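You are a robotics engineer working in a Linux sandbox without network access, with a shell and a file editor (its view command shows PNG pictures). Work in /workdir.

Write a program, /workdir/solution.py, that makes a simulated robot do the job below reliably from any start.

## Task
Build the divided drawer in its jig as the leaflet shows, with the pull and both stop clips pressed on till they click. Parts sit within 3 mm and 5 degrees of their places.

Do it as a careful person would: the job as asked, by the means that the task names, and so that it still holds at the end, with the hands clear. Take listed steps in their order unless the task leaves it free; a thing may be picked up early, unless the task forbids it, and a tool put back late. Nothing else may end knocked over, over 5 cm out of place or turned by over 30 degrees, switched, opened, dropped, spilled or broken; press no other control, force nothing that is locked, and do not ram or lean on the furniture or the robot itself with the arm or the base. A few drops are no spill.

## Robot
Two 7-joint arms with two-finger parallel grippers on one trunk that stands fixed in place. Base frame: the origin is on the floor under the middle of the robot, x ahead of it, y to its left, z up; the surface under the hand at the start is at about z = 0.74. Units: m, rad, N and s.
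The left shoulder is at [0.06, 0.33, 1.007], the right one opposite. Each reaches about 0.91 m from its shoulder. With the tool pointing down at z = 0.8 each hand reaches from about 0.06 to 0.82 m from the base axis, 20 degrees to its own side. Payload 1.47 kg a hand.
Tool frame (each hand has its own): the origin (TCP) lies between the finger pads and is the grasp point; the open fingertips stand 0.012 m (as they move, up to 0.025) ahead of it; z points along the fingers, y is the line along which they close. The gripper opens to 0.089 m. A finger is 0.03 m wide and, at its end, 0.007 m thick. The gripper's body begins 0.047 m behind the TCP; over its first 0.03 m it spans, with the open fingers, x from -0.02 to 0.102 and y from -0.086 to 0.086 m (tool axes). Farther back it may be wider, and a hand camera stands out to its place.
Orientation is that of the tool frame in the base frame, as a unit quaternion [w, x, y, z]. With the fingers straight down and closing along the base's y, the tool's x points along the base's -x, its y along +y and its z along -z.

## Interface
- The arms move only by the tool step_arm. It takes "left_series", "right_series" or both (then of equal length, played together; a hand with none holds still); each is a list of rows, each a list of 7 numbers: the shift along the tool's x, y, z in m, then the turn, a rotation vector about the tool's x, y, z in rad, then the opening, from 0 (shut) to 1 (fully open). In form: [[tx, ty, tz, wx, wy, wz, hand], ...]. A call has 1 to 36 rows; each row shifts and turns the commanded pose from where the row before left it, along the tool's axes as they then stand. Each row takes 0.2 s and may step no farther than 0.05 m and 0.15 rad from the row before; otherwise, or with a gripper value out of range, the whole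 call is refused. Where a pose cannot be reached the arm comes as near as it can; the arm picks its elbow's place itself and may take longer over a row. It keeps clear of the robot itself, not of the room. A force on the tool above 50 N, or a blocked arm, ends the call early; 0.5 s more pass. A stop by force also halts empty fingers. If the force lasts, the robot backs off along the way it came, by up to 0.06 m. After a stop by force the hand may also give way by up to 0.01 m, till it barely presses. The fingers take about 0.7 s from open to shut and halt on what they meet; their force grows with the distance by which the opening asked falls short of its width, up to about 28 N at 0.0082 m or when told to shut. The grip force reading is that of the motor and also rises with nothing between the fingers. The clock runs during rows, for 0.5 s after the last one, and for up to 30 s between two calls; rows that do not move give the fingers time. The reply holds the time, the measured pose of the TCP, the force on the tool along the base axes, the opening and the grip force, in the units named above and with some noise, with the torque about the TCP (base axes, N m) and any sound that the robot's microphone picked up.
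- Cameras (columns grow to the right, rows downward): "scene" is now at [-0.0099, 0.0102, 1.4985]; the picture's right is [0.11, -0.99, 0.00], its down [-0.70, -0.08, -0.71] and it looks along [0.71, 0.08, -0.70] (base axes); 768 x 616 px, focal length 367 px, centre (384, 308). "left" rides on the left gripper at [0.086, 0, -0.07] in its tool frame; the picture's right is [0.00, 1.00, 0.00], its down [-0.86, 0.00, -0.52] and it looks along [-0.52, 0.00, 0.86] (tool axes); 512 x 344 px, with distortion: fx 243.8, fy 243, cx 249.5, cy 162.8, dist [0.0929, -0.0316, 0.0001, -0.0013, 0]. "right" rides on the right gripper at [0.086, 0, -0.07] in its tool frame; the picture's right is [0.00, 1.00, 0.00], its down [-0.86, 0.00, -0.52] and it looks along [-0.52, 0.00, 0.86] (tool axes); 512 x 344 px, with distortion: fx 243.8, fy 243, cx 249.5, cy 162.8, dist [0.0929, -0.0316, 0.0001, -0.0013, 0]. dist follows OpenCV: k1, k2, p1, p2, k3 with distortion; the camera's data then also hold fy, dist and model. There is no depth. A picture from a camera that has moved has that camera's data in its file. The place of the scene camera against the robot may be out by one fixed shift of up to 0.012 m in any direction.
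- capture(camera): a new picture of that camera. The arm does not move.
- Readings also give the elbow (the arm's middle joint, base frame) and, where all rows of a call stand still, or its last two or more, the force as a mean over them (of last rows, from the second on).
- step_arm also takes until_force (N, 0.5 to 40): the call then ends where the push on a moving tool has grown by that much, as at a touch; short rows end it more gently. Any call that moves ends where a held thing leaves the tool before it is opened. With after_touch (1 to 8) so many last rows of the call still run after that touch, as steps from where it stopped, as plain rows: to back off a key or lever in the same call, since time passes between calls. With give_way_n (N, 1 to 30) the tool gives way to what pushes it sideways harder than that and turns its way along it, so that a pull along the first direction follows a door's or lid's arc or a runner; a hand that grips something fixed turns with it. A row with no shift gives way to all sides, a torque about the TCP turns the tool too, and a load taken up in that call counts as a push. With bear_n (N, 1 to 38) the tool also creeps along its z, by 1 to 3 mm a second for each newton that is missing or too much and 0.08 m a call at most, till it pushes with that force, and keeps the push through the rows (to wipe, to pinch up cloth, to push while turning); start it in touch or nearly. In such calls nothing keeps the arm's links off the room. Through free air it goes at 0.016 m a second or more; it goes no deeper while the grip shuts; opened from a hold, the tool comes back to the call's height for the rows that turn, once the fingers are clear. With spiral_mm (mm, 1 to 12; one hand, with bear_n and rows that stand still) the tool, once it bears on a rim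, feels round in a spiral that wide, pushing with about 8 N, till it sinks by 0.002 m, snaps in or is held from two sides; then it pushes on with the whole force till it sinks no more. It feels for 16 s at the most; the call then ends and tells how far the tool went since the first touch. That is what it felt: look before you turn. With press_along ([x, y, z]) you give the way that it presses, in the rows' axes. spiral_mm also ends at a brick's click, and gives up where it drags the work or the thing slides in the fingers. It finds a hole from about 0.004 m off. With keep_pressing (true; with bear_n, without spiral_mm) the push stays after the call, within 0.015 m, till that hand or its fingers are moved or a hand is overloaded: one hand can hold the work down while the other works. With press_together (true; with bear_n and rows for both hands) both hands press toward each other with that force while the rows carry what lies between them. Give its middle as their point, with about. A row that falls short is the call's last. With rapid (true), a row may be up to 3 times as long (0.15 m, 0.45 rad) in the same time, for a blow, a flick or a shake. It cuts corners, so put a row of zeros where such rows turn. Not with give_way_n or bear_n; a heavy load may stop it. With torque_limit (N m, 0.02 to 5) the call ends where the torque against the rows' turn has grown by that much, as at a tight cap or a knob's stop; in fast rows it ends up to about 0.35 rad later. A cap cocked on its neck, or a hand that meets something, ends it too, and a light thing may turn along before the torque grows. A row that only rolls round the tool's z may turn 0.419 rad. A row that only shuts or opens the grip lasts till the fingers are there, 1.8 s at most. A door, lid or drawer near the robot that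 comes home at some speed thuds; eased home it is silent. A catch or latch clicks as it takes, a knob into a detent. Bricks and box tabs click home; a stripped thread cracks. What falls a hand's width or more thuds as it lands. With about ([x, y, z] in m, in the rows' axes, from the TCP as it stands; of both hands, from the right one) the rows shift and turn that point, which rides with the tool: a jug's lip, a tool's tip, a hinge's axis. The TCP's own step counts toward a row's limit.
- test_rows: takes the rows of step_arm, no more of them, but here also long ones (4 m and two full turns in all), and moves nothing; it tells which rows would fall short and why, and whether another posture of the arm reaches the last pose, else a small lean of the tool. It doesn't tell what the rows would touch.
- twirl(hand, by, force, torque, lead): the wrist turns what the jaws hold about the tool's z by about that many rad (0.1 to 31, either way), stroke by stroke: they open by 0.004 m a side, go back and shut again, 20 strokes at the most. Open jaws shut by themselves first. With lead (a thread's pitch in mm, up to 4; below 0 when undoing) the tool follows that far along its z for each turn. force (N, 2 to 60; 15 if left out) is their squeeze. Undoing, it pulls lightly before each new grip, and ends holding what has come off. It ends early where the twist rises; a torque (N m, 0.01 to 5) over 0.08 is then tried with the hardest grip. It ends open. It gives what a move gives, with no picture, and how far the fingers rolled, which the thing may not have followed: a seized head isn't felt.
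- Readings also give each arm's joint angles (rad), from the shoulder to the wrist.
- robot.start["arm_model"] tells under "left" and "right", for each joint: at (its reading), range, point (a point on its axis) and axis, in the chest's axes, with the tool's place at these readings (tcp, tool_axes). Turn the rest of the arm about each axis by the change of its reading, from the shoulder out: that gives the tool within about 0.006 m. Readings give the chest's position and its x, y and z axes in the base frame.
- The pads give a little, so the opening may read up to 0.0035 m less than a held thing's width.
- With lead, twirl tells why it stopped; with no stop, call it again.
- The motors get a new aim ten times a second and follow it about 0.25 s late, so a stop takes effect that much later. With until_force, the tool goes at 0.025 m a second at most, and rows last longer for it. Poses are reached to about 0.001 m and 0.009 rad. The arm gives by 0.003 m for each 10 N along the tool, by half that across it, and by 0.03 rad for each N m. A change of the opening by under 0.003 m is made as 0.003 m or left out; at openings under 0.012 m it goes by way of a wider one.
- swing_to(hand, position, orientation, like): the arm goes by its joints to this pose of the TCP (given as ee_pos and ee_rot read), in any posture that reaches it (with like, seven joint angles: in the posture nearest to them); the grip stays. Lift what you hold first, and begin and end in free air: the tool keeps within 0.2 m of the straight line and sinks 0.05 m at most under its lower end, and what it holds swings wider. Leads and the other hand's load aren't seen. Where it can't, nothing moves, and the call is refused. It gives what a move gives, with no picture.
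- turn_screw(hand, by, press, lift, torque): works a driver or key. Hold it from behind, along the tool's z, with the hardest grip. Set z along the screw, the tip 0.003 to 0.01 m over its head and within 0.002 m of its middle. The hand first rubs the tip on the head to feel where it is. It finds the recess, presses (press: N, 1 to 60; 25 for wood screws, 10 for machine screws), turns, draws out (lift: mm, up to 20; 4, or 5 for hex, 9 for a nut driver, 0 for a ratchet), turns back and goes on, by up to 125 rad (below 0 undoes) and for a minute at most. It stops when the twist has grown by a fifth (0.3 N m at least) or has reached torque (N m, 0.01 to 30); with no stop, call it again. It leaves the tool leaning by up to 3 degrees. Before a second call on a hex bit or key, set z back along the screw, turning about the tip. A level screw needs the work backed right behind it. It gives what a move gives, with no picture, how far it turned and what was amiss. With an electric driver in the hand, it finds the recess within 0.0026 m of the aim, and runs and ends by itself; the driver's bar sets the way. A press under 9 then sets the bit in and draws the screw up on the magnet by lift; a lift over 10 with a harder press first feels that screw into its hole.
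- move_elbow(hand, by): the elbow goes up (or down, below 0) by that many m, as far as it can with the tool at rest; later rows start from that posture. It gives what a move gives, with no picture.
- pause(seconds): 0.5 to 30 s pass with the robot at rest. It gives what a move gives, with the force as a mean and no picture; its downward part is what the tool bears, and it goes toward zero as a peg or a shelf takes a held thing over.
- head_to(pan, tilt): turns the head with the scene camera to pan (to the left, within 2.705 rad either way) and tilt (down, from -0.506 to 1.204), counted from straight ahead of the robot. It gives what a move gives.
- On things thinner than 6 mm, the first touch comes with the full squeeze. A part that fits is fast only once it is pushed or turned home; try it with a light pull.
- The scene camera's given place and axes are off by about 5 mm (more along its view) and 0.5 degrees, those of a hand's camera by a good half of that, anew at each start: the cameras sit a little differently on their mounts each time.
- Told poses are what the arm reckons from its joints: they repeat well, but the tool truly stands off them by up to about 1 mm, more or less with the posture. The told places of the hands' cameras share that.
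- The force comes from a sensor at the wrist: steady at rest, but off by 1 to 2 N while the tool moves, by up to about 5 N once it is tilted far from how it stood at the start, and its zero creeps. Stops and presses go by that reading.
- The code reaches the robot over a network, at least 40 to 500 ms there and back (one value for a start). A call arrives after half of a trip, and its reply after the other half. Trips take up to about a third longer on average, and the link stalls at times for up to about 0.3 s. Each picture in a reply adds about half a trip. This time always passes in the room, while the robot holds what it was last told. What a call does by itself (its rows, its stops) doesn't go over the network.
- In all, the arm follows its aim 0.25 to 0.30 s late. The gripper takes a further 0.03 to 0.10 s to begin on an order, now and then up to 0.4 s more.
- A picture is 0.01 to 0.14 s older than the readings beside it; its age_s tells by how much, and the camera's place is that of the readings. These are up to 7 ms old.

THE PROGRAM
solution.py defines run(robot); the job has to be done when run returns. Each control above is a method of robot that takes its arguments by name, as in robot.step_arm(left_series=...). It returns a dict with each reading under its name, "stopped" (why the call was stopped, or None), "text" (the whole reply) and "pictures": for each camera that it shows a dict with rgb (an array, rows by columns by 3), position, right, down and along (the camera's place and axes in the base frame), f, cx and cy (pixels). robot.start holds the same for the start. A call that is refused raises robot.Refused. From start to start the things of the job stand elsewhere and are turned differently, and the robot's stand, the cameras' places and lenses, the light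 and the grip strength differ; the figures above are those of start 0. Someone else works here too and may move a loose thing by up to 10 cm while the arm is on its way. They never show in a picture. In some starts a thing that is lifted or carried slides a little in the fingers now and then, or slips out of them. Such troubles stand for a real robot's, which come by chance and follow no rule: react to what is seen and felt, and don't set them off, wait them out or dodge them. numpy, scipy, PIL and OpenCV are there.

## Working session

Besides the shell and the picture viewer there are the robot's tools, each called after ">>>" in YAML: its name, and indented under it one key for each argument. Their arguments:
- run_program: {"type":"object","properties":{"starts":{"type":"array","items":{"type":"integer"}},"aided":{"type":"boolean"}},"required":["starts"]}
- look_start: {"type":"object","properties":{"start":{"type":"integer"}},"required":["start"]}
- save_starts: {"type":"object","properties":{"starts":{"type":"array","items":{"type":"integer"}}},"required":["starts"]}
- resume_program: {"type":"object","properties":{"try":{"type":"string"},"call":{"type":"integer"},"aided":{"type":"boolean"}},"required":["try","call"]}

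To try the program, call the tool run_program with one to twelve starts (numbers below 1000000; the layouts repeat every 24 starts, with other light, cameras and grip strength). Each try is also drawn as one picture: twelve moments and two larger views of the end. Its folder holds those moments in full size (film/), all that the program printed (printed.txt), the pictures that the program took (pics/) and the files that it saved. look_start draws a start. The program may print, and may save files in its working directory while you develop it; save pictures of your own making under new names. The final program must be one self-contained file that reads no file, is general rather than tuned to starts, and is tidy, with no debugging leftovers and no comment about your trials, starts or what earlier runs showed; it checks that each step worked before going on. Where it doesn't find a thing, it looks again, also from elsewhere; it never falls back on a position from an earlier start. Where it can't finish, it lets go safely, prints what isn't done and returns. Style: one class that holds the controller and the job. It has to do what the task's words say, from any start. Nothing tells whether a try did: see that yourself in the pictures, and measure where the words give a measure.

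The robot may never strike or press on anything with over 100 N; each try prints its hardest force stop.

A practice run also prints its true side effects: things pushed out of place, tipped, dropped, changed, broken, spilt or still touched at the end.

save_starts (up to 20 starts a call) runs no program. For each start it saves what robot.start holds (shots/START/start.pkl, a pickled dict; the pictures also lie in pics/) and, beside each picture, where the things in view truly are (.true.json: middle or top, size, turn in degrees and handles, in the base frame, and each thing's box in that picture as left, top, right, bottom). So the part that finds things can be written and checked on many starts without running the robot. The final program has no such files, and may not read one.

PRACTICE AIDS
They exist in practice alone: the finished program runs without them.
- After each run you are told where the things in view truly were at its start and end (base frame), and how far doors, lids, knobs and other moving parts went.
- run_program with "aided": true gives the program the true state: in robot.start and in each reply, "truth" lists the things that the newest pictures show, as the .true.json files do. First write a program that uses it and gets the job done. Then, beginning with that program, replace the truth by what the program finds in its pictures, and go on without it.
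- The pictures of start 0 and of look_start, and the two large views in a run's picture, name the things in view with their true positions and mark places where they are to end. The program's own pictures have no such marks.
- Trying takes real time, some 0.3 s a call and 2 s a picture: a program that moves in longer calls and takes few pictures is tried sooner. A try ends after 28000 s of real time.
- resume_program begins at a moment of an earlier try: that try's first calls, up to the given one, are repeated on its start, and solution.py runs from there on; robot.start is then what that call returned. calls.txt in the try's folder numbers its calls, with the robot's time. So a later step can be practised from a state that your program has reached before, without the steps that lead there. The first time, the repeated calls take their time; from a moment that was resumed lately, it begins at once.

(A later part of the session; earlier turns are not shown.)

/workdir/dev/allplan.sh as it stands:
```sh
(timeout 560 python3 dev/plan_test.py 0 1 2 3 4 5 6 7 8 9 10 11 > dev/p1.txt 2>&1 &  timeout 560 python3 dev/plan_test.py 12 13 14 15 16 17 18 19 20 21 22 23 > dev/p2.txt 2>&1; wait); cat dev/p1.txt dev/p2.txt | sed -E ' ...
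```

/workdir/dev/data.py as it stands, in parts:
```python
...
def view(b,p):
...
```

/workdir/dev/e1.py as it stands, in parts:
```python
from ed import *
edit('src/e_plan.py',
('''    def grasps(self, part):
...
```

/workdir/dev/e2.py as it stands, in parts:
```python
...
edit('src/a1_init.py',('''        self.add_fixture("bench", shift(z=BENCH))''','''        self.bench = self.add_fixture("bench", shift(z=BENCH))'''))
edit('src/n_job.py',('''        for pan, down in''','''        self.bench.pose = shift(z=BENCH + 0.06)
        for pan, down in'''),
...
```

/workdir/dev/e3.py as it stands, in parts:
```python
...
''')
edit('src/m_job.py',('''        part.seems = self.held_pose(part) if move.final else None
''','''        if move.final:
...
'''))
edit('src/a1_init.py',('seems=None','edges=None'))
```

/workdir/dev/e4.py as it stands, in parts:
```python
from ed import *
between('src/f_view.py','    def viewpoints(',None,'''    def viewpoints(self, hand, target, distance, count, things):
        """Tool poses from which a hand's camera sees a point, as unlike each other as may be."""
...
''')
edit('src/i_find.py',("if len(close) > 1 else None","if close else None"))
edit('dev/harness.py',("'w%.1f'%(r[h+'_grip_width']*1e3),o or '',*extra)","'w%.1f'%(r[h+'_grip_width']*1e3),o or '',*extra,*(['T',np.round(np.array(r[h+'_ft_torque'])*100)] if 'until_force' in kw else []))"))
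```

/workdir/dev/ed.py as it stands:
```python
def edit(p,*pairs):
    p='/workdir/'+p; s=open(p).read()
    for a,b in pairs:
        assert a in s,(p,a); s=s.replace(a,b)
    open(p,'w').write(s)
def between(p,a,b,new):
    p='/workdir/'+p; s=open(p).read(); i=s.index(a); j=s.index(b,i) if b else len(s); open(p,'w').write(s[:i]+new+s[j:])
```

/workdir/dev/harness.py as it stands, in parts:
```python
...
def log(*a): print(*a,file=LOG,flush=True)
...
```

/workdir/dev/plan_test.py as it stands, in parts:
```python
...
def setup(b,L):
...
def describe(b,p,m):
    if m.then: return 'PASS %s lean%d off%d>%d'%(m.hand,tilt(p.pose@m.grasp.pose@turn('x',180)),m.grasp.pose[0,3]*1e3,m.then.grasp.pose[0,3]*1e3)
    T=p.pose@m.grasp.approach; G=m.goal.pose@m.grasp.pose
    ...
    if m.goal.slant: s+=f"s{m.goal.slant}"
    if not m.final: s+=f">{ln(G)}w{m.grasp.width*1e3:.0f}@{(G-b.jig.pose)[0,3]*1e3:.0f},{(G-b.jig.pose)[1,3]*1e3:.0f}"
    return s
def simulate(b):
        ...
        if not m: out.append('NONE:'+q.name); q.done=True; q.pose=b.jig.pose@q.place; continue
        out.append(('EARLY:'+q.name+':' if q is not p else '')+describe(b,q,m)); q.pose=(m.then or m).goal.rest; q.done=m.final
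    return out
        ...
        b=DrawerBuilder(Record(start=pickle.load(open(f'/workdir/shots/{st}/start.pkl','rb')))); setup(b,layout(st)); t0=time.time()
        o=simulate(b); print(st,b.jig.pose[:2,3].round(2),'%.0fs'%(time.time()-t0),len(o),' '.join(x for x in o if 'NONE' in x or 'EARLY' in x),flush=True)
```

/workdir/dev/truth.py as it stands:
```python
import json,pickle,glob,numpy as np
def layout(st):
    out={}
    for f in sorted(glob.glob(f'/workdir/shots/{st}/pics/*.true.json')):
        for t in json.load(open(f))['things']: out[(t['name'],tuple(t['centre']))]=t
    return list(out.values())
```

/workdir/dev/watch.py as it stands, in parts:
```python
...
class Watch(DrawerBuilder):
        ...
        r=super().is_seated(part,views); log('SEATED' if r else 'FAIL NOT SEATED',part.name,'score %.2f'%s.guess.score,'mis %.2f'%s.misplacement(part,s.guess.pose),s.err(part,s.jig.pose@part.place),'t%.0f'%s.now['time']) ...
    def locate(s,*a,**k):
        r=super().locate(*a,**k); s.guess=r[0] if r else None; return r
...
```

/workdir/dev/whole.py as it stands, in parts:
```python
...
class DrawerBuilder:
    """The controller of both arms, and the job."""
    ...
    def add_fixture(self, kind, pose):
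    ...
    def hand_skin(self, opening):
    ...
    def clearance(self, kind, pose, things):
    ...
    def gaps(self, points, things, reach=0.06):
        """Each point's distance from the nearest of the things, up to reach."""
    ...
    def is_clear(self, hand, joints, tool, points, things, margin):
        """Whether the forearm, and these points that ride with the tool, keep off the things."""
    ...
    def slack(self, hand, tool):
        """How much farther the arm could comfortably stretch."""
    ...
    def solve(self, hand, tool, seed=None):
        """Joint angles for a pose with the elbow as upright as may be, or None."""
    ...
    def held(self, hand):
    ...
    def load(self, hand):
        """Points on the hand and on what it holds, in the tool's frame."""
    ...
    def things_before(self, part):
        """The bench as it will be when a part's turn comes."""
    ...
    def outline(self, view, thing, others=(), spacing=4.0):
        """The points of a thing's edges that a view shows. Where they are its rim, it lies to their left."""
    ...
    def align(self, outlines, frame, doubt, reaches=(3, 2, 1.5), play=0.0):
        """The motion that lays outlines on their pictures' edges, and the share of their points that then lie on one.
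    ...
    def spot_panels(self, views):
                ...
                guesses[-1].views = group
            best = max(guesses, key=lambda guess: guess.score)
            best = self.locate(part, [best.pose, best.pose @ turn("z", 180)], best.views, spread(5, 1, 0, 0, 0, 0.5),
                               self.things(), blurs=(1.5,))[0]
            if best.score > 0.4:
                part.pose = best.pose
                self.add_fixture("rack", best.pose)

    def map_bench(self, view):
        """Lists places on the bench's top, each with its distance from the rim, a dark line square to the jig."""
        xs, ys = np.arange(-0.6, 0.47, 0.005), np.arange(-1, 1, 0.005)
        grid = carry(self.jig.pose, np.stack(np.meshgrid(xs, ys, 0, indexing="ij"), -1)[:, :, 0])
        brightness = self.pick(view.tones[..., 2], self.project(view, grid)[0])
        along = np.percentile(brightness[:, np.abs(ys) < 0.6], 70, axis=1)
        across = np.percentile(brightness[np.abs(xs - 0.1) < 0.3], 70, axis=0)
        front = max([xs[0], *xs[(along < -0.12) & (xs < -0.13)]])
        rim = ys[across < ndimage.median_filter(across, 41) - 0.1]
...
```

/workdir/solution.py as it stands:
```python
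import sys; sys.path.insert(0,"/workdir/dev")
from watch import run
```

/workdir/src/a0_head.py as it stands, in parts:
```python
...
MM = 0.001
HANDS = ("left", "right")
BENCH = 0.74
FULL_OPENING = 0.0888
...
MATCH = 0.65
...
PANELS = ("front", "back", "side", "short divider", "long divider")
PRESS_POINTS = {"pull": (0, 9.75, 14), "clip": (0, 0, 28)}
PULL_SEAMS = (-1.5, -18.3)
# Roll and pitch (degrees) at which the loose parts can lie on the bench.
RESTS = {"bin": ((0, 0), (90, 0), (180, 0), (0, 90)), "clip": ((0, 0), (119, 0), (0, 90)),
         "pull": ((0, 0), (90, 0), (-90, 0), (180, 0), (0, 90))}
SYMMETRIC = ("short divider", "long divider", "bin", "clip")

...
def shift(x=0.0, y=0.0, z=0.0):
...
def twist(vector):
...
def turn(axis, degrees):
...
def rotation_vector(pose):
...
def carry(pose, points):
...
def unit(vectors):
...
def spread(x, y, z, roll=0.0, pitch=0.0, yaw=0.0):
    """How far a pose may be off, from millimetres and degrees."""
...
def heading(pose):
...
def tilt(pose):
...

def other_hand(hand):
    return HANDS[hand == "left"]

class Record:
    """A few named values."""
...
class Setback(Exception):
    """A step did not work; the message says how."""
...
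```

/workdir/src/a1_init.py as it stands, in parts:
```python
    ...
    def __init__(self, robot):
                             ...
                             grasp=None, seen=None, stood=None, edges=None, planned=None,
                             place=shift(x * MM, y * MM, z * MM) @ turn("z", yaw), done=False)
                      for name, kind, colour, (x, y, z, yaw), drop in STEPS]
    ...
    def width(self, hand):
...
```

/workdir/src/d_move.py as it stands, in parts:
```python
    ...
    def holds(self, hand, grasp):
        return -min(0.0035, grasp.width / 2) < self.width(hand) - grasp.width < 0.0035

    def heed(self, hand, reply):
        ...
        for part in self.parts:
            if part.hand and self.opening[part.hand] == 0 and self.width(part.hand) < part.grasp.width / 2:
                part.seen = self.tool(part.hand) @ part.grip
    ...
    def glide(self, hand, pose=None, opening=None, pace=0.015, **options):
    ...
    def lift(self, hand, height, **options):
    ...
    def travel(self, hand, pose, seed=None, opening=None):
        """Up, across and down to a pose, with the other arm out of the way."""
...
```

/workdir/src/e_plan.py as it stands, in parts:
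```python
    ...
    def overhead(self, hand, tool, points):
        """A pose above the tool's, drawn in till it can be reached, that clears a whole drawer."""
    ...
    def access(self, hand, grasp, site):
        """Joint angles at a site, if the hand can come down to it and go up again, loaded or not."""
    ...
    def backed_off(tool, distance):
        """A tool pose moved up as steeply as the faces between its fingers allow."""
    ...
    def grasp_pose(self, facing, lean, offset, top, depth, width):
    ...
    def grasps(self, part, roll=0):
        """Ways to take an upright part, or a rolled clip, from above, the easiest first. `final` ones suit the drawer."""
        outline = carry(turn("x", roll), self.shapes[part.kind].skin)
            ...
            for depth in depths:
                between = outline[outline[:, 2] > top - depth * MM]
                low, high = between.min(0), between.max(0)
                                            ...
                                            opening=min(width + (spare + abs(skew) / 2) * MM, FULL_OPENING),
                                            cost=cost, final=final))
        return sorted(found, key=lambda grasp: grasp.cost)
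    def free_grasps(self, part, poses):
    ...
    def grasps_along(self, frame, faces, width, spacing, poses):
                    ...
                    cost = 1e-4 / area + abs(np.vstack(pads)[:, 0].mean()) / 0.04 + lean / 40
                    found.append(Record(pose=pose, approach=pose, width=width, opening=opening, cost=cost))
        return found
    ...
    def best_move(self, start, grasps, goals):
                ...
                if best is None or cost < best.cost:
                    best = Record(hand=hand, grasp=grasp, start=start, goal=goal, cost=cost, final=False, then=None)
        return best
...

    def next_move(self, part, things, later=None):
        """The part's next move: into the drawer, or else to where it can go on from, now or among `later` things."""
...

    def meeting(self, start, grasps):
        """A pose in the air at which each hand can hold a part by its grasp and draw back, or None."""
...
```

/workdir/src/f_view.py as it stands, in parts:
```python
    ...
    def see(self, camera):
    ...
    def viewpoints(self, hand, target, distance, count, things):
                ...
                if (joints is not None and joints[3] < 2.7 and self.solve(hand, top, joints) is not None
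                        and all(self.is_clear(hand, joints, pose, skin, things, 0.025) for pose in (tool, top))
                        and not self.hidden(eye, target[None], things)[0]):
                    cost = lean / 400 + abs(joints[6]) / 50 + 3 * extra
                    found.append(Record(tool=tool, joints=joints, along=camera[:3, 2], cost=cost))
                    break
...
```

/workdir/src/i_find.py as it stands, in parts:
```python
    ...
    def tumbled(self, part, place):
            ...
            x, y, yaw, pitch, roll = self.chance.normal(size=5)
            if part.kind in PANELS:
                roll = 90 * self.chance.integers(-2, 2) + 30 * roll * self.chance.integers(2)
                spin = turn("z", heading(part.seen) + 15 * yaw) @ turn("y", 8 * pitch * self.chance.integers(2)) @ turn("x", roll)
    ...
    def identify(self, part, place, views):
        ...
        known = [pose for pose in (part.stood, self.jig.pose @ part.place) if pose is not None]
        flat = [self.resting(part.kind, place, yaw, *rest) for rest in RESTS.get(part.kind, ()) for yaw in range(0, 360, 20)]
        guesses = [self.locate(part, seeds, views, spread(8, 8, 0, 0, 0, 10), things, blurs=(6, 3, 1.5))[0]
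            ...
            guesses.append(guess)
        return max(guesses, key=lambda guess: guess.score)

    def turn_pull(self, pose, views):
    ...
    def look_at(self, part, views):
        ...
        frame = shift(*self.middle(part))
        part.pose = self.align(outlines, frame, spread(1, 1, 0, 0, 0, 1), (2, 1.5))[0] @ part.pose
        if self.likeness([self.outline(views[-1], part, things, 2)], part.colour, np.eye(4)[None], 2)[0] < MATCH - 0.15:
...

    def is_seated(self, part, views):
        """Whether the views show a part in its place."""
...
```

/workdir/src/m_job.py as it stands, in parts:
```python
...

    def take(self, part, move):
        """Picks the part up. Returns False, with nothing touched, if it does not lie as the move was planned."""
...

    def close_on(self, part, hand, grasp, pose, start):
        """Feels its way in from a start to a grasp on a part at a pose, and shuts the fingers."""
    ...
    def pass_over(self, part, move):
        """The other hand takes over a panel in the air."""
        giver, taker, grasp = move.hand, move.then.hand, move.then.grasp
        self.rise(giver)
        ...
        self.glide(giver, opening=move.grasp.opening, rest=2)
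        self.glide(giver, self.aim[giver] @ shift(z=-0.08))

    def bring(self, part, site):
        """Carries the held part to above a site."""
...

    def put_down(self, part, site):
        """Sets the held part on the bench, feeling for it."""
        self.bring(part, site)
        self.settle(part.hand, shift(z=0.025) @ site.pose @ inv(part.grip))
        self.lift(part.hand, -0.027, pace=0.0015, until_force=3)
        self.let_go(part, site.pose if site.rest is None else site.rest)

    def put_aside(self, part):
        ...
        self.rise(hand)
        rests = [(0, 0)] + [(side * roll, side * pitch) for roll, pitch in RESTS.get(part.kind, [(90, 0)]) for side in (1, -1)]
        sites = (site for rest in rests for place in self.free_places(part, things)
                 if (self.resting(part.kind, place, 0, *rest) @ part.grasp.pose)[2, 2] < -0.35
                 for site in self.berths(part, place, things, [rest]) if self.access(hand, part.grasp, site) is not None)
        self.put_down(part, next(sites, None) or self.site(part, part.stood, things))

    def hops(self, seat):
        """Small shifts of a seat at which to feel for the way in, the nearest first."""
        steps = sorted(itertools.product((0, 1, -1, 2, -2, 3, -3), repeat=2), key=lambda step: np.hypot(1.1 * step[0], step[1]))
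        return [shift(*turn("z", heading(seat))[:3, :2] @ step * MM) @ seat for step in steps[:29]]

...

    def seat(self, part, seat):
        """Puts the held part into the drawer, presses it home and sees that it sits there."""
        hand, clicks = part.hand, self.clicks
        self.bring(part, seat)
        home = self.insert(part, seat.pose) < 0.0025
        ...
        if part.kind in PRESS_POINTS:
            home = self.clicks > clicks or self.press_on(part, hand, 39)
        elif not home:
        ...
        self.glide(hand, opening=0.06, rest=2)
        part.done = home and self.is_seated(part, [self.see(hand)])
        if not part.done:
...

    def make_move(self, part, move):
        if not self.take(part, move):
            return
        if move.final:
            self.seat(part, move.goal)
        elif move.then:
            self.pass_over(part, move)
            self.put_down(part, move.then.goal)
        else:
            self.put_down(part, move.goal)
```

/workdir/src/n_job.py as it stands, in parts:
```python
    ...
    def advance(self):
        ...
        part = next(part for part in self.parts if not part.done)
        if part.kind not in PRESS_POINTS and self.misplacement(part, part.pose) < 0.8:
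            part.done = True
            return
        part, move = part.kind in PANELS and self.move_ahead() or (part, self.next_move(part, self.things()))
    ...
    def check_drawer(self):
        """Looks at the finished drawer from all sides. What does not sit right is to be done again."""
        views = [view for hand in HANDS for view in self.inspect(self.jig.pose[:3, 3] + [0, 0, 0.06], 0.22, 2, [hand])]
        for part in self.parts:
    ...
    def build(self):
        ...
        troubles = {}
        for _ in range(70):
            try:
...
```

```bash
cd /workdir/dev && cat > e5.py <<'E'
from ed import *
edit('src/a0_head.py',
('''# Roll and pitch (degrees) at which the loose parts can lie on the bench.
RESTS = {"bin": ((0, 0), (90, 0), (180, 0), (0, 90)), "clip": ((0, 0), (119, 0), (0, 90)),
         "pull": ((0, 0), (90, 0), (-90, 0), (180, 0), (0, 90))}
''','''# Roll and pitch (degrees) at which parts can lie on the bench, the upright way first.
BOX_RESTS = ((0, 0), (90, 0), (-90, 0), (180, 0), (0, 90), (0, -90))
RESTS = {"bin": BOX_RESTS, "pull": BOX_RESTS, "clip": ((0, 0), (119, 0), (-119, 0), (0, 90), (0, -90)),
         **dict.fromkeys(PANELS, BOX_RESTS[:3])}
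'''),
('''def other_hand(hand):''','''def attitude(pose):
    """Roll and pitch in degrees."""
    return np.degrees(np.arctan2(pose[2, 1], pose[2, 2])), -np.degrees(np.arcsin(np.clip(pose[2, 0], -1, 1)))


def other_hand(hand):'''))
edit('src/a1_init.py',('done=False)','clicked=False, done=False)'))
edit('src/f_view.py',('''                        and all(self.is_clear(hand, joints, pose, skin, things, 0.025) for pose in (tool, top))
                        and not self.hidden(eye, target[None], things)[0]):
                    cost = lean / 400 + abs(joints[6]) / 50 + 3 * extra
''','''                        and all(self.is_clear(hand, joints, pose, skin, things, 0.025) for pose in (tool, top))):
                    cost = lean / 400 + abs(joints[6]) / 50 + 3 * extra + 0.5 * self.hidden(eye, target[None], things)[0]
'''))
edit('src/d_move.py',('''        return -min(0.0035, grasp.width / 2) < self.width(hand) - grasp.width < 0.0035''',
'''        return max(grasp.least - 0.0035, grasp.least / 2) < self.width(hand) < grasp.width + 0.0035'''),
('< part.grasp.width / 2:','< part.grasp.least / 2:'))
edit('src/e_plan.py',
('''"""Ways to take an upright part, or a rolled clip, from above, the easiest first. `final` ones suit the drawer."""''',
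'''"""Ways to take a part from above as it stands, or as it lies rolled, the easiest first.

        The `final` ones suit the drawer. A rolled panel is pinched by its corners and may turn in the fingers.
        """'''),
('''        if part.kind in PANELS:
            kinds = [(0, 16, (31''','''        if part.kind in PANELS and roll:
            depths = np.minimum(np.ptp(outline[:, 2]) / MM - np.array([2.2, 4]), 36)
            kinds = [(0, 12, depths, leans, (0, 20, 40, 60, 88), (0,), False)]
        elif part.kind in PANELS:
            kinds = [(0, 16, (31'''),
('''                between = outline[outline[:, 2] > top - depth * MM]''','''                between = outline[outline[:, 2] > top - depth * MM - (0.002 if roll else 0)]'''),
('''                                            cost=cost, final=final))''','''                                            least=0.008 if roll else width, cost=cost, final=final))'''),
('''width=width, opening=opening, cost=cost))''','''width=width, least=width, opening=opening, cost=cost))'''),
('''cost=cost, final=False, then=None)''','''cost=cost, act=self.put_down)'''),
)
between('src/e_plan.py','    def next_move(','    def meeting(','''    def origin(self, part, pose, things):
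        """The site at which a part lies, with the lift that frees it from what is around it."""
        rise = next((rise for rise in (0.035, 0.05, 0.07) if self.clearance(part.kind, shift(z=rise) @ pose, things) > 0.006), 0.09)
        return self.site(part, pose, things, rise)

    def next_move(self, part, things, later=None):
        """The part's next move: into the drawer, or else to where it can go on from, now or among `later` things."""
        things, then = ([thing for thing in group if thing.name != part.name] for group in (things, later or things))
        start, seats, grasps = self.origin(part, part.pose, things), self.seats(part, then), self.grasps(part)
        finals = [grasp for grasp in grasps if grasp.final]
        move = tilt(part.pose) < 4 and not later and self.best_move(start, finals, seats)
        if move:
            move.act = self.seat
            return move

        def to_drawer(site):
            return self.best_move(site, finals, seats)

        places, (turning, releases) = self.free_places(part, things + then), self.righting(part, part.pose)
        return (tilt(part.pose) < 15 and self.set_down(start, grasps, places, [(0, 0)], then, to_drawer)
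                or self.set_down(start, turning, places, releases, then, to_drawer)
                or part.kind in PANELS and self.passing_move(start, finals, places, to_drawer)
                or self.tumbling_move(start, places, then) or self.shoving_move(start))

    def any_grasps(self, part):
        """All ways to get hold of a part as it lies."""
        roll, pitch = attitude(part.pose)
        level = abs(pitch) < 30 and (part.kind in PANELS + ("clip",) or abs(roll) < 15)
        return (self.grasps(part, roll * (abs(roll) > 15)) if level else []) + self.free_grasps(part, [part.pose])

    def passing_grasps(self, part, pose):
        """Grasps on a fallen panel that leave room for the other hand."""
        return [grasp for grasp in self.free_grasps(part, [pose]) if abs(grasp.pose[0, 3]) > 0.025]

    def tumbling_move(self, start, places, later):
        """A move that leaves a fallen part lying in the open, where it can be stood up."""
        part = start.part
        rests = sorted(RESTS[part.kind][1:], key=lambda rest: -self.resting(part.kind, (0, 0), 0, *rest)[2, :3] @ part.pose[2, :3])
        for rest in rests:
            pose = self.resting(part.kind, (0, 0), 0, *rest)
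            onward = (self.passing_grasps(part, pose) if part.kind in PANELS else self.righting(part, pose)[0])[:12]
            grasps, releases = ((self.any_grasps(part), [rest, attitude(part.pose)]) if rest is rests[0]
                                else (self.free_grasps(part, [part.pose, pose]), [rest]))
            move = onward and self.set_down(start, grasps, places, releases, later,
                                            lambda site: next(iter(self.usable(onward, site, 1)), None))
            if move:
                return move
        return None

    def pushers(self, part, angle):
        """Poses of the shut fingers just behind a part that is to be pushed along a heading, given as grasps."""
        way, found = turn("z", angle)[:3, 0], []
        foot = carry(part.pose, self.shapes[part.kind].skin)[:, 2].min()
        for facing, lean, height in itertools.product(range(0, 360, 90), (0, 20, 35, 45), (0.003, 0.01)):
            tool = shift(*self.middle(part)[:2]) @ self.grasp_pose(angle + facing, lean, 0, foot + height + MM, MM, 0)
            while self.gaps(carry(tool, self.hand_skin(0)), [part], 0.01).min() < 0.004:
                tool = shift(*-way * 0.003) @ tool
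            pose = inv(part.pose) @ tool
            found.append(Record(pose=pose, approach=pose, width=0, opening=0, cost=lean / 40 + 50 * height))
        return found

    def shoving_move(self, start):
        """A push with the fingertips that slides a part to where a hand can get hold of it."""
        part, solids = start.part, [thing for thing in start.others if thing.kind != "bench"]
        grasps, room = self.any_grasps(part), min(self.clearance(part.kind, part.pose, solids), 0.002) - 0.0015
        angles = np.r_[heading(part.pose) + np.arange(0, 360, 90), heading(self.jig.pose) + np.arange(0, 360, 45)]
        for distance, angle in itertools.product((0.04, 0.07, 0.11, 0.16), angles):
            way = turn("z", angle)[:3, 0] * distance
            poses = [shift(*way * share) @ part.pose for share in np.linspace(0.2, 1, 5)]
            if (self.is_on_bench(self.middle(part, poses[-1]) + unit(way) * 0.02)
                    and all(self.clearance(part.kind, pose, solids) > room for pose in poses)
                    and self.usable(grasps, self.origin(part, poses[-1], start.others), 1)):
                sites = [self.origin(part, pose, start.others) for pose in poses]
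                pushers = [pusher for pusher in self.pushers(part, angle) if all(
                    self.usable([pusher], site, 1) for site in sites[:-1])]
                move = self.best_move(start, pushers, sites[-1:])
                if move:
                    move.act, move.way = None, way
                    return move
        return None

    def passing_move(self, start, finals, places, onward):
        """A move in which one hand picks up a fallen panel, and the other takes it over and stands it on the bench."""
        part = start.part
        firsts = self.usable(self.passing_grasps(part, part.pose), start, 40)
        seconds = [grasp for grasp in finals if grasp.pose[2, 2] < -0.9]
        pairs = sorted(itertools.product(firsts, seconds), key=lambda pair: pair[0].cost + pair[1].cost)
        trees = {id(first): cKDTree(carry(first.pose, self.hand_skin(first.opening))) for first in firsts}
        berths = (goal for place in places for goal in self.berths(part, place, start.others, [(0, 0)]))
        goals = pairs and list(itertools.islice((goal for goal in berths if onward(self.site(part, goal.rest, start.others))), 40))
        for first, second in pairs:
            points = carry(second.pose, self.hand_skin(second.opening + 0.01))
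            if trees[id(first)].query(points, distance_upper_bound=0.03)[0].min() < 0.03:
                continue
            for hand in (hand for hand in HANDS if self.access(hand, first, start) is not None):
                goal = next((goal for goal in goals if self.access(other_hand(hand), second, goal) is not None), None)
                meeting = goal and self.meeting(start, {hand: first, other_hand(hand): second})
                if meeting is not None:
                    return Record(hand=hand, grasp=first, start=start, meeting=meeting, second=second, goal=goal,
                                  act=self.pass_over)
        return None

''')
edit('src/i_find.py',
('''for rest in RESTS.get(part.kind, ()) for yaw in range(0, 360, 20)]''','''for rest in RESTS[part.kind] for yaw in range(0, 360, 20)
                if part.kind not in PANELS and (min(rest) >= 0 or part.kind == "pull")]'''),
('''        return max(guesses, key=lambda guess: guess.score)
''','''        best = max(guesses, key=lambda guess: guess.score)
        best.pose = self.laid(part, best.pose)
        return best

    def laid(self, part, pose):
        """A pose itself or, if it is nearly one of those at which the part lies on the bench, just that one."""
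        for rest in RESTS[part.kind][part.kind in PANELS:]:
            up = pose[:3, :3] @ self.resting(part.kind, (0, 0), 0, *rest)[2, :3]
            centre = shift(*self.middle(part, pose))
            level = centre @ twist(np.cross(up, [0, 0, 1])) @ inv(centre) @ pose
            height = carry(level, self.shapes[part.kind].skin)[:, 2].min() - BENCH
            if up[2] > 0.997 and -0.006 < height < 0.003:
                return shift(z=-height) @ level
        return pose
'''),
("spread(1, 1, 0, 0, 0, 1), (2, 1.5))[0] @ part.pose","spread(1, 1, 0, 0, 0, 1), (2, 1.5), MM)[0] @ part.pose"),
)
between('src/i_find.py','    def is_seated(',None,'''    def register(self, view):
        """Corrects a close view's place by what is known to stand in the jig."""
        things = self.things()
        outlines = [self.outline(view, thing, things, 3) for thing in things
                    if thing.kind in ("jig", "felt") or thing.kind in PANELS and thing.done]
        view.pose = inv(self.align(outlines, self.jig.pose, spread(2, 2, 1, 0, 0, 0.3))[0]) @ view.pose
        return view

    def is_seated(self, part, views):
        """Whether the views show a part in its place. Only a bin has room to sit aside."""
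        doubt = spread(2, 2, 2, 2, 2, 2) if len(views) > 1 else spread(2, 2, 0, 0, 0, 1)
        guess = self.locate(part, [self.jig.pose @ part.place], views, doubt, self.things(but=part))[0]
        return guess.score > MATCH - 0.15 and self.misplacement(part, guess.pose) < (0.9 if part.kind == "bin" else 1.3)
''')
between('src/m_job.py','    def take(','    def close_on(','''    def approach(self, part, move):
        """Brings the hand to just above a part, looking twice. Returns False if it does not lie as the move was planned."""
        hand, grasp, site = move.hand, move.grasp, move.start
        joints = self.access(hand, grasp, site)
        top = self.overhead(hand, self.backed_off(part.pose @ grasp.approach, site.rise), self.hand_skin(grasp.opening))
        roomy = self.is_clear(hand, joints, top, self.hand_skin(FULL_OPENING), self.things(), 0.008)
        self.travel(hand, top, joints, FULL_OPENING if roomy else grasp.opening)
        views = [self.see(hand)]
        self.look_at(part, views)
        change = inv(site.pose @ grasp.approach) @ part.pose @ grasp.approach
        change = max(norm(change[:3, 3]) / 0.002, norm(rotation_vector(change)) / 0.05)
        if change > 8 or change > 1 and self.access(hand, grasp, self.origin(part, part.pose, site.others)) is None:
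            return False
        self.glide(hand, opening=grasp.opening)
        self.glide(hand, self.backed_off(part.pose @ grasp.approach, site.rise), rest=1)
        if grasp.opening:
            self.look_at(part, views + [self.see(hand)])
        return True

    def take(self, part, move):
        """Grasps the part under the hand and lifts it free."""
        hand, grasp = move.hand, move.grasp
        self.close_on(part, hand, grasp, part.pose, self.backed_off(part.pose @ grasp.approach, move.start.rise))
        part.stood, part.clicked, low = part.pose, False, self.aim[hand]
        if move.act == self.seat:
            self.note_held(part)
        if self.lift(hand, move.start.rise, pace=0.008, until_force=15):
            self.glide(hand, low, pace=0.004)
            self.let_go(part, part.stood)
            self.forget(part)
            raise Setback(f"the {part.name} is stuck")

    def shove(self, part, move):
        """Slides a part along with the fingertips."""
        hand, behind = move.hand, part.pose @ move.grasp.pose
        if not self.glide(hand, behind, pace=0.004, until_force=4):
            self.glide(hand, shift(*move.way) @ behind, pace=0.004, until_force=6)
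        part.pose = shift(*(self.aim[hand] - behind)[:2, 3]) @ part.pose
        self.glide(hand, shift(*-unit(move.way) * 0.002) @ self.aim[hand])
        self.glide(hand, self.backed_off(self.aim[hand], move.start.rise), pace=0.008)
        self.forget(part)

''')
edit('src/m_job.py',
('''"""The other hand takes over a panel in the air."""
        giver, taker, grasp = move.hand, move.then.hand, move.then.grasp''','''"""The other hand takes over a panel in the air, and stands it on the bench."""
        giver, taker, grasp = move.hand, other_hand(move.hand), move.second'''),
('''        self.glide(giver, self.aim[giver] @ shift(z=-0.08))
''','''        self.glide(giver, self.aim[giver] @ shift(z=-0.08))
        self.put_down(part, move)
'''),
('''    def put_down(self, part, site):
        """Sets the held part on the bench, feeling for it."""
''','''    def put_down(self, part, move):
        """Sets the held part on the bench, feeling for it. Unless it simply stands there, it has to be looked at anew."""
        site = move.goal
'''),
('''        self.lift(part.hand, -0.027, pace=0.0015, until_force=3)
        self.let_go(part, site.pose if site.rest is None else site.rest)
''','''        self.lift(part.hand, -0.032, pace=0.0015, until_force=3)
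        self.let_go(part, site.pose if site.rest is None else site.rest)
        if max(tilt(site.pose), tilt(part.pose)) > 1:
            self.forget(part)
'''),
('''        rests = [(0, 0)] + [(side * roll, side * pitch) for roll, pitch in RESTS.get(part.kind, [(90, 0)]) for side in (1, -1)]
        sites = (site for rest in rests for place''','''        sites = (site for rest in RESTS[part.kind] for place'''),
('''self.put_down(part, next(sites, None) or self.site(part, part.stood, things))''','''self.put_down(part, Record(goal=next(sites, None) or self.site(part, part.stood, things)))'''),
('''itertools.product((0, 1, -1, 2, -2, 3, -3), repeat=2)''','''itertools.product(range(-4, 5), repeat=2)'''),('steps[:29]','steps[:57]'),
('''    def seat(self, part, seat):''','''    def seat(self, part, move):'''),
('''        hand, clicks = part.hand, self.clicks
''','''        hand, seat, clicks = part.hand, move.goal, self.clicks
'''),
('''            home = self.clicks > clicks or self.press_on(part, hand, 39)''','''            home = part.clicked = self.clicks > clicks or self.press_on(part, hand, 39)'''),
('''self.is_seated(part, [self.see(hand)])''','''self.is_seated(part, [self.register(self.see(hand))])'''),
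)
between('src/m_job.py','    def make_move(',None,'''    def make_move(self, part, move):
        if not self.approach(part, move):
            return
        if move.act:
            self.take(part, move)
            move.act(part, move)
        else:
            self.shove(part, move)
''')
edit('src/n_job.py',
('''        if part.kind not in PRESS_POINTS and self.misplacement(part, part.pose) < 0.8:
            part.done = True
''','''        if (part.clicked or part.kind not in PRESS_POINTS) and self.misplacement(part, part.pose) < (
                0.7 if part.kind == "bin" else 1.2):
            part.pose, part.done = self.jig.pose @ part.place, True
'''),
('''        views = [view for hand in HANDS for view in self.inspect(self.jig.pose[:3, 3] + [0, 0, 0.06], 0.22, 2, [hand])]''',
'''        middle = self.jig.pose[:3, 3] + [0, 0, 0.06]
        views = [self.register(view) for hand in HANDS for view in self.inspect(middle, 0.22, 2, [hand])]'''))
edit('dev/plan_test.py',
('''    if m.then: return 'PASS %s lean%d off%d>%d'%(m.hand,tilt(p.pose@m.grasp.pose@turn('x',180)),m.grasp.pose[0,3]*1e3,m.then.grasp.pose[0,3]*1e3)''',
'''    m.final=m.act==b.seat
    if m.act==b.pass_over: return 'PASS %s lean%d w%d off%d>%d'%(m.hand,tilt(p.pose@m.grasp.pose@turn('x',180)),m.grasp.width*1e3,m.grasp.pose[0,3]*1e3,m.second.pose[0,3]*1e3)
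    if not m.act: return 'SHOVE %s lean%d by %s'%(m.hand,tilt(p.pose@m.grasp.pose@turn('x',180)),np.round(m.way[:2]*1e3))'''),
('''q.pose=(m.then or m).goal.rest;''','''q.pose=m.goal.pose if m.goal.rest is None else m.goal.rest;'''),
('''{(G-b.jig.pose)[1,3]*1e3:.0f}"''','''{(G-b.jig.pose)[1,3]*1e3:.0f}"+(f" tilt{tilt(p.pose):.0f}>{tilt(m.goal.pose):.0f}>{tilt(m.goal.rest):.0f}" if tilt(p.pose)>3 else '')'''),
("'EARLY' in x","'EARLY' in x or 'SHOVE' in x"))
edit('dev/watch.py',("""    def locate(s""","""    def put_down(s,part,move):
        super().put_down(part,move)
    def locate(s"""))
E
python3 e5.py; (python3 plan_test.py 11 3 8 0 1 2 > /tmp/p1 2>&1 &  python3 plan_test.py 17 21 9 18 13 > /tmp/p2 2>&1; wait); cat /tmp/p1 /tmp/p2
```

```text
11 [ 0.71 -0.07] 64s 16 NONE:left clip
3 [0.46 0.03] 15s 17 
8 [0.71 0.08] 19s 18 EARLY:left clip:R40>40w32@-204,-84 tilt119>119>119
0 [0.61 0.08] 14s 17 
1 [ 0.41 -0.02] 14s 17 
2 [ 0.66 -0.02] 10s 17 
17 [ 0.66 -0.12] 20s 18 
21 [ 0.66 -0.02] 17s 18 
9 [ 0.71 -0.07] 18s 18 
18 [ 0.66 -0.12] 26s 20 
13 [0.71 0.03] 20s 19 
```

```bash
cd /workdir/dev && cat > whyf.py <<'E'
from plan_test import *
from collections import Counter
def why(self, hand, grasp, site):
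        tool = site.pose @ (grasp.approach if site.rest is None else grasp.pose)
        above = self.backed_off(tool,site.rise)
        if self.slack(hand, tool)<0: return 'slack'
        if self.slack(hand, above) < 0: return 'slackup'
        opened, shut = self.hand_skin(grasp.opening), self.hand_skin(grasp.width)
        def who(P,ths,m): return ','.join(t.name for t in ths if self.gaps(P,[t],0.01).min()<m)
        w=who(carry(tool, opened), site.things,.0018) or who(carry(tool, shut), site.others,.0012)
        if w: return 'gap '+w
        joints = self.solve(hand, tool)
        if joints is None: return 'ik'
        if not self.is_clear(hand, joints, tool, opened, site.things, 0.0018): return 'arm'
        loaded = np.vstack([opened, carry(inv(grasp.pose), self.shapes[site.part.kind].skin)])
        top = self.overhead(hand, above, loaded)
        raised = self.solve(hand, top, joints)
        if raised is None or np.abs(raised - joints).max() > 0.9: return 'raise'
        for share in (0.3, 0.6, 1):
            pose = shift(*(top - above)[:3, 3] * share) @ above
            if not self.is_clear(hand, raised, pose, loaded, site.others, 0.005): return 'lift '+who(carry(pose,loaded),site.others,.005)
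        return 'ok'
def tell(b,G,s,n=6):
    return [Counter(why(b,h,g,s) for g in G).most_common(n) for h in HANDS]
E
cat > t9.py <<'E'
from whyf import *
st=11
b=DrawerBuilder(Record(start=pickle.load(open(f'/workdir/shots/{st}/start.pkl','rb')))); setup(b,layout(st))
p=b.parts[12]
for th in (b.things(but=p),[t for t in b.things_before(p) if t is not p]):
    s=b.origin(p,p.pose,th); solids=[t for t in th if t.kind!='bench']; G=b.any_grasps(p)
    print('start',tell(b,G,s,3)[1],b.clearance('clip',p.pose,solids))
    for d in(.04,.07,.11):
        q=shift(x=-d)@p.pose
        print(d,[round(b.clearance('clip',shift(x=-d*k)@p.pose,solids)*1e3,1) for k in np.linspace(.2,1,5)],len(b.usable(G,b.origin(p,q,th),3)))
    print('push',tell(b,b.pushers(p,180),s,8)[1])
E
python3 t9.py
```

```text
start [('slack', 595), ('gap jig,rack,right short divider', 80), ('gap jig,right short divider', 65)] 0.0006908260104462327
0.04 [np.float64(0.7), np.float64(0.9), np.float64(0.9), np.float64(0.9), np.float64(0.9)] 3
0.07 [np.float64(0.9), np.float64(0.9), np.float64(0.9), np.float64(0.9), np.float64(0.9)] 3
0.11 [np.float64(0.9), np.float64(0.9), np.float64(0.9), np.float64(0.9), np.float64(0.9)] 3
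push [('slack', 26), ('gap jig', 5), ('gap jig,right short divider', 1)]
start [('slack', 595), ('gap back,right side,blue bin,jig', 44), ('gap back,right side,jig', 33)] 0.0006908260104462327
0.04 [np.float64(0.7), np.float64(0.9), np.float64(0.9), np.float64(0.9), np.float64(0.9)] 3
0.07 [np.float64(0.9), np.float64(0.9), np.float64(0.9), np.float64(0.9), np.float64(0.9)] 3
0.11 [np.float64(0.9), np.float64(0.9), np.float64(0.9), np.float64(0.9), np.float64(0.9)] 3
push [('slack', 26), ('gap back,right side,blue bin,jig', 2), ('gap back,right side,far long divider,blue bin,jig', 2), ('gap back,right side,jig', 1), ('gap right side,far long divider,blue bin,jig', 1)]
```

```bash
cd /workdir/dev && cat > e6.py <<'E'
from ed import *
edit('src/e_plan.py',
('''        for facing, lean, height in itertools.product(range(0, 360, 90), (0, 20, 35, 45), (0.003, 0.01)):
            tool = shift(*self.middle(part)[:2]) @ self.grasp_pose(angle + facing, lean, 0, foot + height + MM, MM, 0)
''','''        for facing, lean, height, aside in itertools.product(range(0, 360, 90), (0, 20, 35, 45), (4, 11), (0, 4, -4, 8, -8)):
            tool = (shift(*self.middle(part)[:2] + np.array([-way[1], way[0]]) * aside * MM)
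                    @ self.grasp_pose(angle + facing, lean, 0, foot + height * MM, MM, 0))
'''),
('cost=lean / 40 + 50 * height))','cost=lean / 40 + (height + abs(aside)) / 10))'))
E
python3 e6.py; python3 t9.py | grep push; python3 plan_test.py 11
```

```text
push [('slack', 130), ('gap jig', 15), ('ok', 8), ('gap right short divider', 3), ('gap jig,right short divider', 3), ('raise', 1)]
push [('slack', 130), ('gap back,right side,blue bin,jig', 6), ('gap back,right side', 6), ('gap back,right side,far long divider,blue bin,jig', 6), ('gap back,right side,far long divider', 4), ('gap back,right side,jig', 3), ('gap right side,far long divider,blue bin,jig', 3), ('gap right side,far long divider', 2)]
11 [ 0.71 -0.07] 45s 19 EARLY:left clip:SHOVE right lean19 by [-40.   1.]
```

```bash
cd /workdir/dev && cat > drop.py <<'E'
"""practice only: lets parts fall on the way, to try the recovery"""
from watch import *
import watch
CHANCE=.5; KINDS=None
class Drop(Watch):
    rng=None; armed=None; dropped=(); fails=None
    def bring(s,part,site):
        s.rng=s.rng or np.random.default_rng(int(abs(s.robot.start['pictures']['scene']['f'])*1e4+SEED))
        if part.name not in s.dropped and (not KINDS or part.kind in KINDS):
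            s.dropped+=(part.name,)
            if s.rng.random()<CHANCE: s.armed=s.rng.uniform(0,.8)
        try: super().bring(part,site)
        finally: s.armed=None; s.carrying=False
    def carry_leg(s,*a):
        s.carrying=True; return super().carry_leg(*a)
    carrying=False
    def follow(s,hand,poses,pace,rest=0,**o):
        if s.armed is None or not s.carrying or len(poses)<3: return super().follow(hand,poses,pace,rest,**o)
        k=max(1,int(s.armed*len(poses))); s.armed=None; real=s.robot.step_arm; w=s.width(hand); part=s.held(hand)
        def step(**kw):
            del s.robot.__dict__['step_arm']
            rows=[list(r) for r in kw[hand+'_series']][:min(k,28)+3]
            for r in rows[-3:]: r[6]=min(1,(w+.008)/FULL_OPENING)
            rows+=[[0]*6+[rows[-1][6]],[0]*7,[0]*7,[0]*7]
            r=dict(real(**{hand+'_series':rows})); r['stopped']='dropped'; log('NOTE dropped',part.name,'at',np.round((s.middle(part,s.tool(hand)@part.grip)-s.jig.pose[:3,3])*1e3)); return r
        s.robot.step_arm=step
        return super().follow(hand,poses,pace,rest,**o)
    def advance(s):
        try: super().advance()
        except Setback as e:
            m=str(e); s.fails=s.fails or {}; s.fails[m]=s.fails.get(m,0)+1
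            if s.fails[m]>=(2 if 'no hand' in m else 1 if 'nowhere' in m else 4) and not any(p.hand for p in s.parts):
                p=next((p for p in s.parts if m.endswith('the '+p.name) or 'the %s '%p.name in m),None)
                if p:
                    log('FAIL SKIP',p.name); s.parts.remove(p); s.fails[m]=0
                    if 'no hand' in m: s.add_fixture(p.kind,p.seen).done=False
                    return
            raise
SEED=0
def run(robot): watch.run(robot,Drop)
E
printf 'import sys; sys.path.insert(0,"/workdir/dev")\nfrom drop import run\n' > ../solution.py; python3 -c "import drop"; sed -i 's/for _ in range(70):/for _ in range(90):/' ../src/n_job.py
```

```text
(no output)
```

>>> run_program:
  starts: [0,1,5,7,10,11,12,20]
  aided: true

```text
start 0: the program ran to its end; ended at 2698 s after 1362 calls; force stops 0; side effects: dw stop2 on the floor; picture: runs/019_start0/film.png
truly, at the start (base frame, m): drawer front middle [0.6, 0.495, 0.778], turned 0.0 degrees; drawer back middle [0.6, 0.445, 0.778], turned 0.0 degrees; drawer side middle [0.61, -0.188, 0.774], turned 0.0 degrees; short divider middle [0.605, 0.302, 0.765], turned 0.0 degrees; long divider middle [0.6, 0.395, 0.765], turned 0.0 degrees; drawer side middle [0.61, -0.235, 0.774], turned 0.0 degrees; short divider middle [0.605, -0.142, 0.765], turned 0.0 degrees; long divider middle [0.6, 0.348, 0.765], turned 0.0 degrees; drawer bin middle [0.685, -0.449, 0.762], turned 77.0 degrees; drawer bin middle [0.544, -0.331, 0.762], turned -123.0 degrees; drawer bin middle [0.859, -0.273, 0.762], turned 173.0 degrees; stop clip middle [0.739, -0.225, 0.75], turned -97.0 degrees; stop clip middle [0.445, -0.295, 0.75], turned -120.0 degrees; edge pull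 middle [0.429, -0.044, 0.747], turned 45.0 degrees; drawer bottom middle [0.61, 0.08, 0.747], turned -90.0 degrees
truly, at the end (base frame, m): drawer front middle [0.513, 0.08, 0.781], turned -90.0 degrees; drawer back middle [0.708, 0.079, 0.781], turned -90.0 degrees; drawer side middle [0.611, 0.214, 0.784], turned 0.0 degrees; short divider middle [0.61, 0.123, 0.775], turned 0.0 degrees; long divider middle [0.642, 0.079, 0.775], turned -90.0 degrees; drawer side middle [0.611, -0.054, 0.784], turned 180.0 degrees; short divider middle [0.61, 0.035, 0.775], turned 0.0 degrees; long divider middle [0.58, 0.079, 0.775], turned 90.0 degrees; drawer bin middle [0.674, 0.168, 0.776], turned 90.0 degrees; drawer bin middle [0.673, 0.079, 0.776], turned -90.0 degrees; drawer bin middle [0.672, -0.009, 0.776], turned 90.0 degrees; stop clip middle [0.708, 0.169, 0.815], turned -91.0 degrees; edge pull middle [0.504, 0.08, 0.808], turned -90.0 degrees
built

start 1: the program ran to its end; ended at 11568 s after 4807 calls; force stops 0; side effects: dw front is still touched; picture: runs/019_start1/film.png
truly, at the start (base frame, m): drawer front middle [0.4, 0.395, 0.778], turned 0.0 degrees; drawer back middle [0.4, 0.345, 0.778], turned 0.0 degrees; drawer side middle [0.41, -0.288, 0.774], turned 0.0 degrees; short divider middle [0.405, 0.202, 0.765], turned 0.0 degrees; long divider middle [0.4, 0.295, 0.765], turned 0.0 degrees; drawer side middle [0.41, -0.335, 0.774], turned 0.0 degrees; short divider middle [0.405, -0.242, 0.765], turned 0.0 degrees; long divider middle [0.4, 0.248, 0.765], turned 0.0 degrees; drawer bin middle [0.685, -0.263, 0.762], turned 40.0 degrees; drawer bin middle [0.463, -0.533, 0.762], turned 75.0 degrees; drawer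 bin middle [0.382, -0.467, 0.762], turned 94.0 degrees; stop clip middle [0.232, -0.114, 0.75], turned 96.0 degrees; stop clip middle [0.689, -0.428, 0.75], turned 151.0 degrees; edge pull middle [0.24, -0.463, 0.747], turned 143.0 degrees; drawer leaflet middle [0.681, 0.079, 0.873], turned -90.0 degrees; drawer bottom middle [0.41, -0.02, 0.747], turned -90.0 degrees
truly, at the end (base frame, m): drawer front middle [0.162, 0.018, 0.748], turned -120.0 degrees; drawer back middle [0.45, 0.037, 0.762], turned -63.0 degrees; drawer side middle [0.413, 0.11, 0.8], turned 1.0 degrees; short divider middle [0.403, 0.203, 0.765], turned 0.0 degrees; long divider middle [0.4, 0.295, 0.765], turned 0.0 degrees; drawer side middle [0.41, -0.335, 0.774], turned 0.0 degrees; short divider middle [0.405, -0.242, 0.765], turned 0.0 degrees; long divider middle [0.4, 0.248, 0.765], turned 0.0 degrees; drawer bin middle [0.685, -0.263, 0.762], turned 40.0 degrees; drawer bin middle [0.463, -0.533, 0.762], turned 75.0 degrees; drawer bin middle [0.382, -0.467, 0.762], turned 94.0 degrees; stop clip middle [0.232, -0.114, 0.75], turned 96.0 degrees; stop clip middle [0.689, -0.428, 0.75], turned 151.0 degrees; edge pull middle [0.24, -0.463, 0.747], turned 143.0 degrees
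gave up it took too many moves

start 5: the simulator could not run this start; take another

start 7: the program ran to its end; ended at 4829 s after 2700 calls; force stops 0; side effects: dw front on the floor; dw long1 is still touched; picture: runs/019_start7/film.png
truly, at the start (base frame, m): drawer front middle [0.45, 0.445, 0.778], turned 0.0 degrees; drawer back middle [0.45, 0.395, 0.778], turned 0.0 degrees; drawer side middle [0.46, -0.238, 0.774], turned 0.0 degrees; short divider middle [0.455, 0.252, 0.765], turned 0.0 degrees; long divider middle [0.45, 0.345, 0.765], turned 0.0 degrees; drawer side middle [0.46, -0.285, 0.774], turned 0.0 degrees; short divider middle [0.455, -0.192, 0.765], turned 0.0 degrees; long divider middle [0.45, 0.298, 0.765], turned 0.0 degrees; drawer bin middle [0.653, -0.367, 0.762], turned 79.0 degrees; drawer bin middle [0.301, -0.402, 0.762], turned -17.0 degrees; drawer bin middle [0.496, -0.373, 0.762], turned -94.0 degrees; stop clip middle [0.417, -0.406, 0.75], turned -36.0 degrees; stop clip middle [0.328, -0.202, 0.75], turned 79.0 degrees; edge pull middle [0.49, -0.52, 0.747], turned 156.0 degrees; drawer bottom middle [0.46, 0.03, 0.747], turned -90.0 degrees; drawer leaflet middle [0.731, -0.065, 0.873], turned -81.0 degrees
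truly, at the end (base frame, m): drawer front middle [0.325, 0.0, 0.008], turned -83.0 degrees; drawer back middle [0.557, 0.03, 0.781], turned -90.0 degrees; drawer side middle [0.46, 0.168, 0.784], turned -3.0 degrees; short divider middle [0.457, 0.253, 0.765], turned 0.0 degrees; long divider middle [0.207, -0.001, 0.761], turned 180.0 degrees; drawer side middle [0.46, -0.105, 0.784], turned -179.0 degrees; short divider middle [0.46, -0.014, 0.775], turned 0.0 degrees; long divider middle [0.449, 0.298, 0.765], turned 0.0 degrees; drawer bin middle [0.653, -0.367, 0.762], turned 79.0 degrees; drawer bin middle [0.301, -0.402, 0.762], turned -17.0 degrees; drawer bin middle [0.496, -0.373, 0.762], turned -94.0 degrees; stop clip middle [0.417, -0.406, 0.75], turned -36.0 degrees; stop clip middle [0.328, -0.202, 0.75], turned 79.0 degrees; edge pull middle [0.49, -0.52, 0.747], turned 156.0 degrees
gave up the left short divider did not go in

start 10: the program ran to its end; ended at 6029 s after 2926 calls; force stops 0; side effects: none; picture: runs/019_start10/film.png
truly, at the start (base frame, m): drawer front middle [0.45, 0.345, 0.778], turned 0.0 degrees; drawer back middle [0.45, 0.295, 0.778], turned 0.0 degrees; drawer side middle [0.46, -0.338, 0.774], turned 0.0 degrees; short divider middle [0.455, 0.152, 0.765], turned 0.0 degrees; long divider middle [0.45, 0.245, 0.765], turned 0.0 degrees; drawer side middle [0.46, -0.385, 0.774], turned 0.0 degrees; short divider middle [0.455, -0.292, 0.765], turned 0.0 degrees; long divider middle [0.45, 0.198, 0.765], turned 0.0 degrees; drawer bin middle [0.522, -0.573, 0.762], turned 71.0 degrees; drawer bin middle [0.76, -0.309, 0.762], turned -20.0 degrees; drawer bin middle [0.405, -0.491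, 0.762], turned -11.0 degrees; stop clip middle [0.64, -0.354, 0.75], turned 159.0 degrees; stop clip middle [0.28, -0.015, 0.75], turned -58.0 degrees; edge pull middle [0.293, -0.231, 0.747], turned 134.0 degrees; drawer bottom middle [0.46, -0.07, 0.747], turned -90.0 degrees; drawer leaflet middle [0.793, 0.058, 0.873], turned -84.0 degrees
truly, at the end (base frame, m): drawer front middle [0.363, -0.071, 0.781], turned -90.0 degrees; drawer back middle [0.557, -0.07, 0.781], turned -90.0 degrees; drawer side middle [0.46, 0.064, 0.784], turned 0.0 degrees; short divider middle [0.46, -0.027, 0.775], turned -180.0 degrees; long divider middle [0.429, -0.071, 0.775], turned -90.0 degrees; drawer side middle [0.46, -0.204, 0.784], turned -180.0 degrees; short divider middle [0.46, -0.115, 0.775], turned 0.0 degrees; long divider middle [0.491, -0.071, 0.775], turned -90.0 degrees; drawer bin middle [0.522, 0.017, 0.776], turned 90.0 degrees; drawer bin middle [0.521, -0.07, 0.776], turned 90.0 degrees; drawer bin middle [0.521, -0.159, 0.776], turned 90.0 degrees; stop clip middle [0.557, -0.16, 0.815], turned 90.0 degrees; stop clip middle [0.557, 0.02, 0.815], turned -90.0 degrees; edge pull middle [0.353, -0.071, 0.808], turned -90.0 degrees
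gave up it took too many moves

start 11: the simulator could not run this start; take another

start 12: the simulator could not run this start; take another

start 20: the program ran to its end; ended at 6202 s after 2890 calls; force stops 0; side effects: none; picture: runs/019_start20/film.png
truly, at the start (base frame, m): drawer front middle [0.55, 0.445, 0.778], turned 0.0 degrees; drawer back middle [0.55, 0.395, 0.778], turned 0.0 degrees; drawer side middle [0.56, -0.238, 0.774], turned 0.0 degrees; short divider middle [0.555, 0.252, 0.765], turned 0.0 degrees; long divider middle [0.55, 0.345, 0.765], turned 0.0 degrees; drawer side middle [0.56, -0.285, 0.774], turned 0.0 degrees; short divider middle [0.555, -0.192, 0.765], turned 0.0 degrees; long divider middle [0.55, 0.298, 0.765], turned 0.0 degrees; drawer bin middle [0.737, -0.455, 0.762], turned 73.0 degrees; drawer bin middle [0.79, -0.182, 0.762], turned -53.0 degrees; drawer bin middle [0.815, -0.342, 0.762], turned 109.0 degrees; stop clip middle [0.658, -0.41, 0.75], turned 50.0 degrees; stop clip middle [0.376, -0.463, 0.75], turned -13.0 degrees; edge pull middle [0.394, -0.366, 0.747], turned -36.0 degrees; drawer bottom middle [0.56, 0.03, 0.747], turned -90.0 degrees
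truly, at the end (base frame, m): drawer front middle [0.463, 0.03, 0.781], turned -90.0 degrees; drawer back middle [0.657, 0.03, 0.781], turned -90.0 degrees; drawer side middle [0.56, 0.165, 0.784], turned 0.0 degrees; short divider middle [0.56, 0.075, 0.775], turned 0.0 degrees; long divider middle [0.591, 0.03, 0.775], turned 90.0 degrees; drawer side middle [0.561, -0.104, 0.784], turned 180.0 degrees; short divider middle [0.561, -0.013, 0.775], turned 0.0 degrees; long divider middle [0.53, 0.031, 0.775], turned -90.0 degrees; drawer bin middle [0.624, 0.119, 0.776], turned 90.0 degrees; drawer bin middle [0.624, 0.03, 0.776], turned -90.0 degrees; drawer bin middle [0.623, -0.059, 0.776], turned 90.0 degrees; stop clip middle [0.369, -0.228, 0.761], turned 57.0 degrees; stop clip middle [0.34, -0.24, 0.766], turned -118.0 degrees; edge pull middle [0.355, -0.228, 0.747], turned 129.0 degrees
built
```

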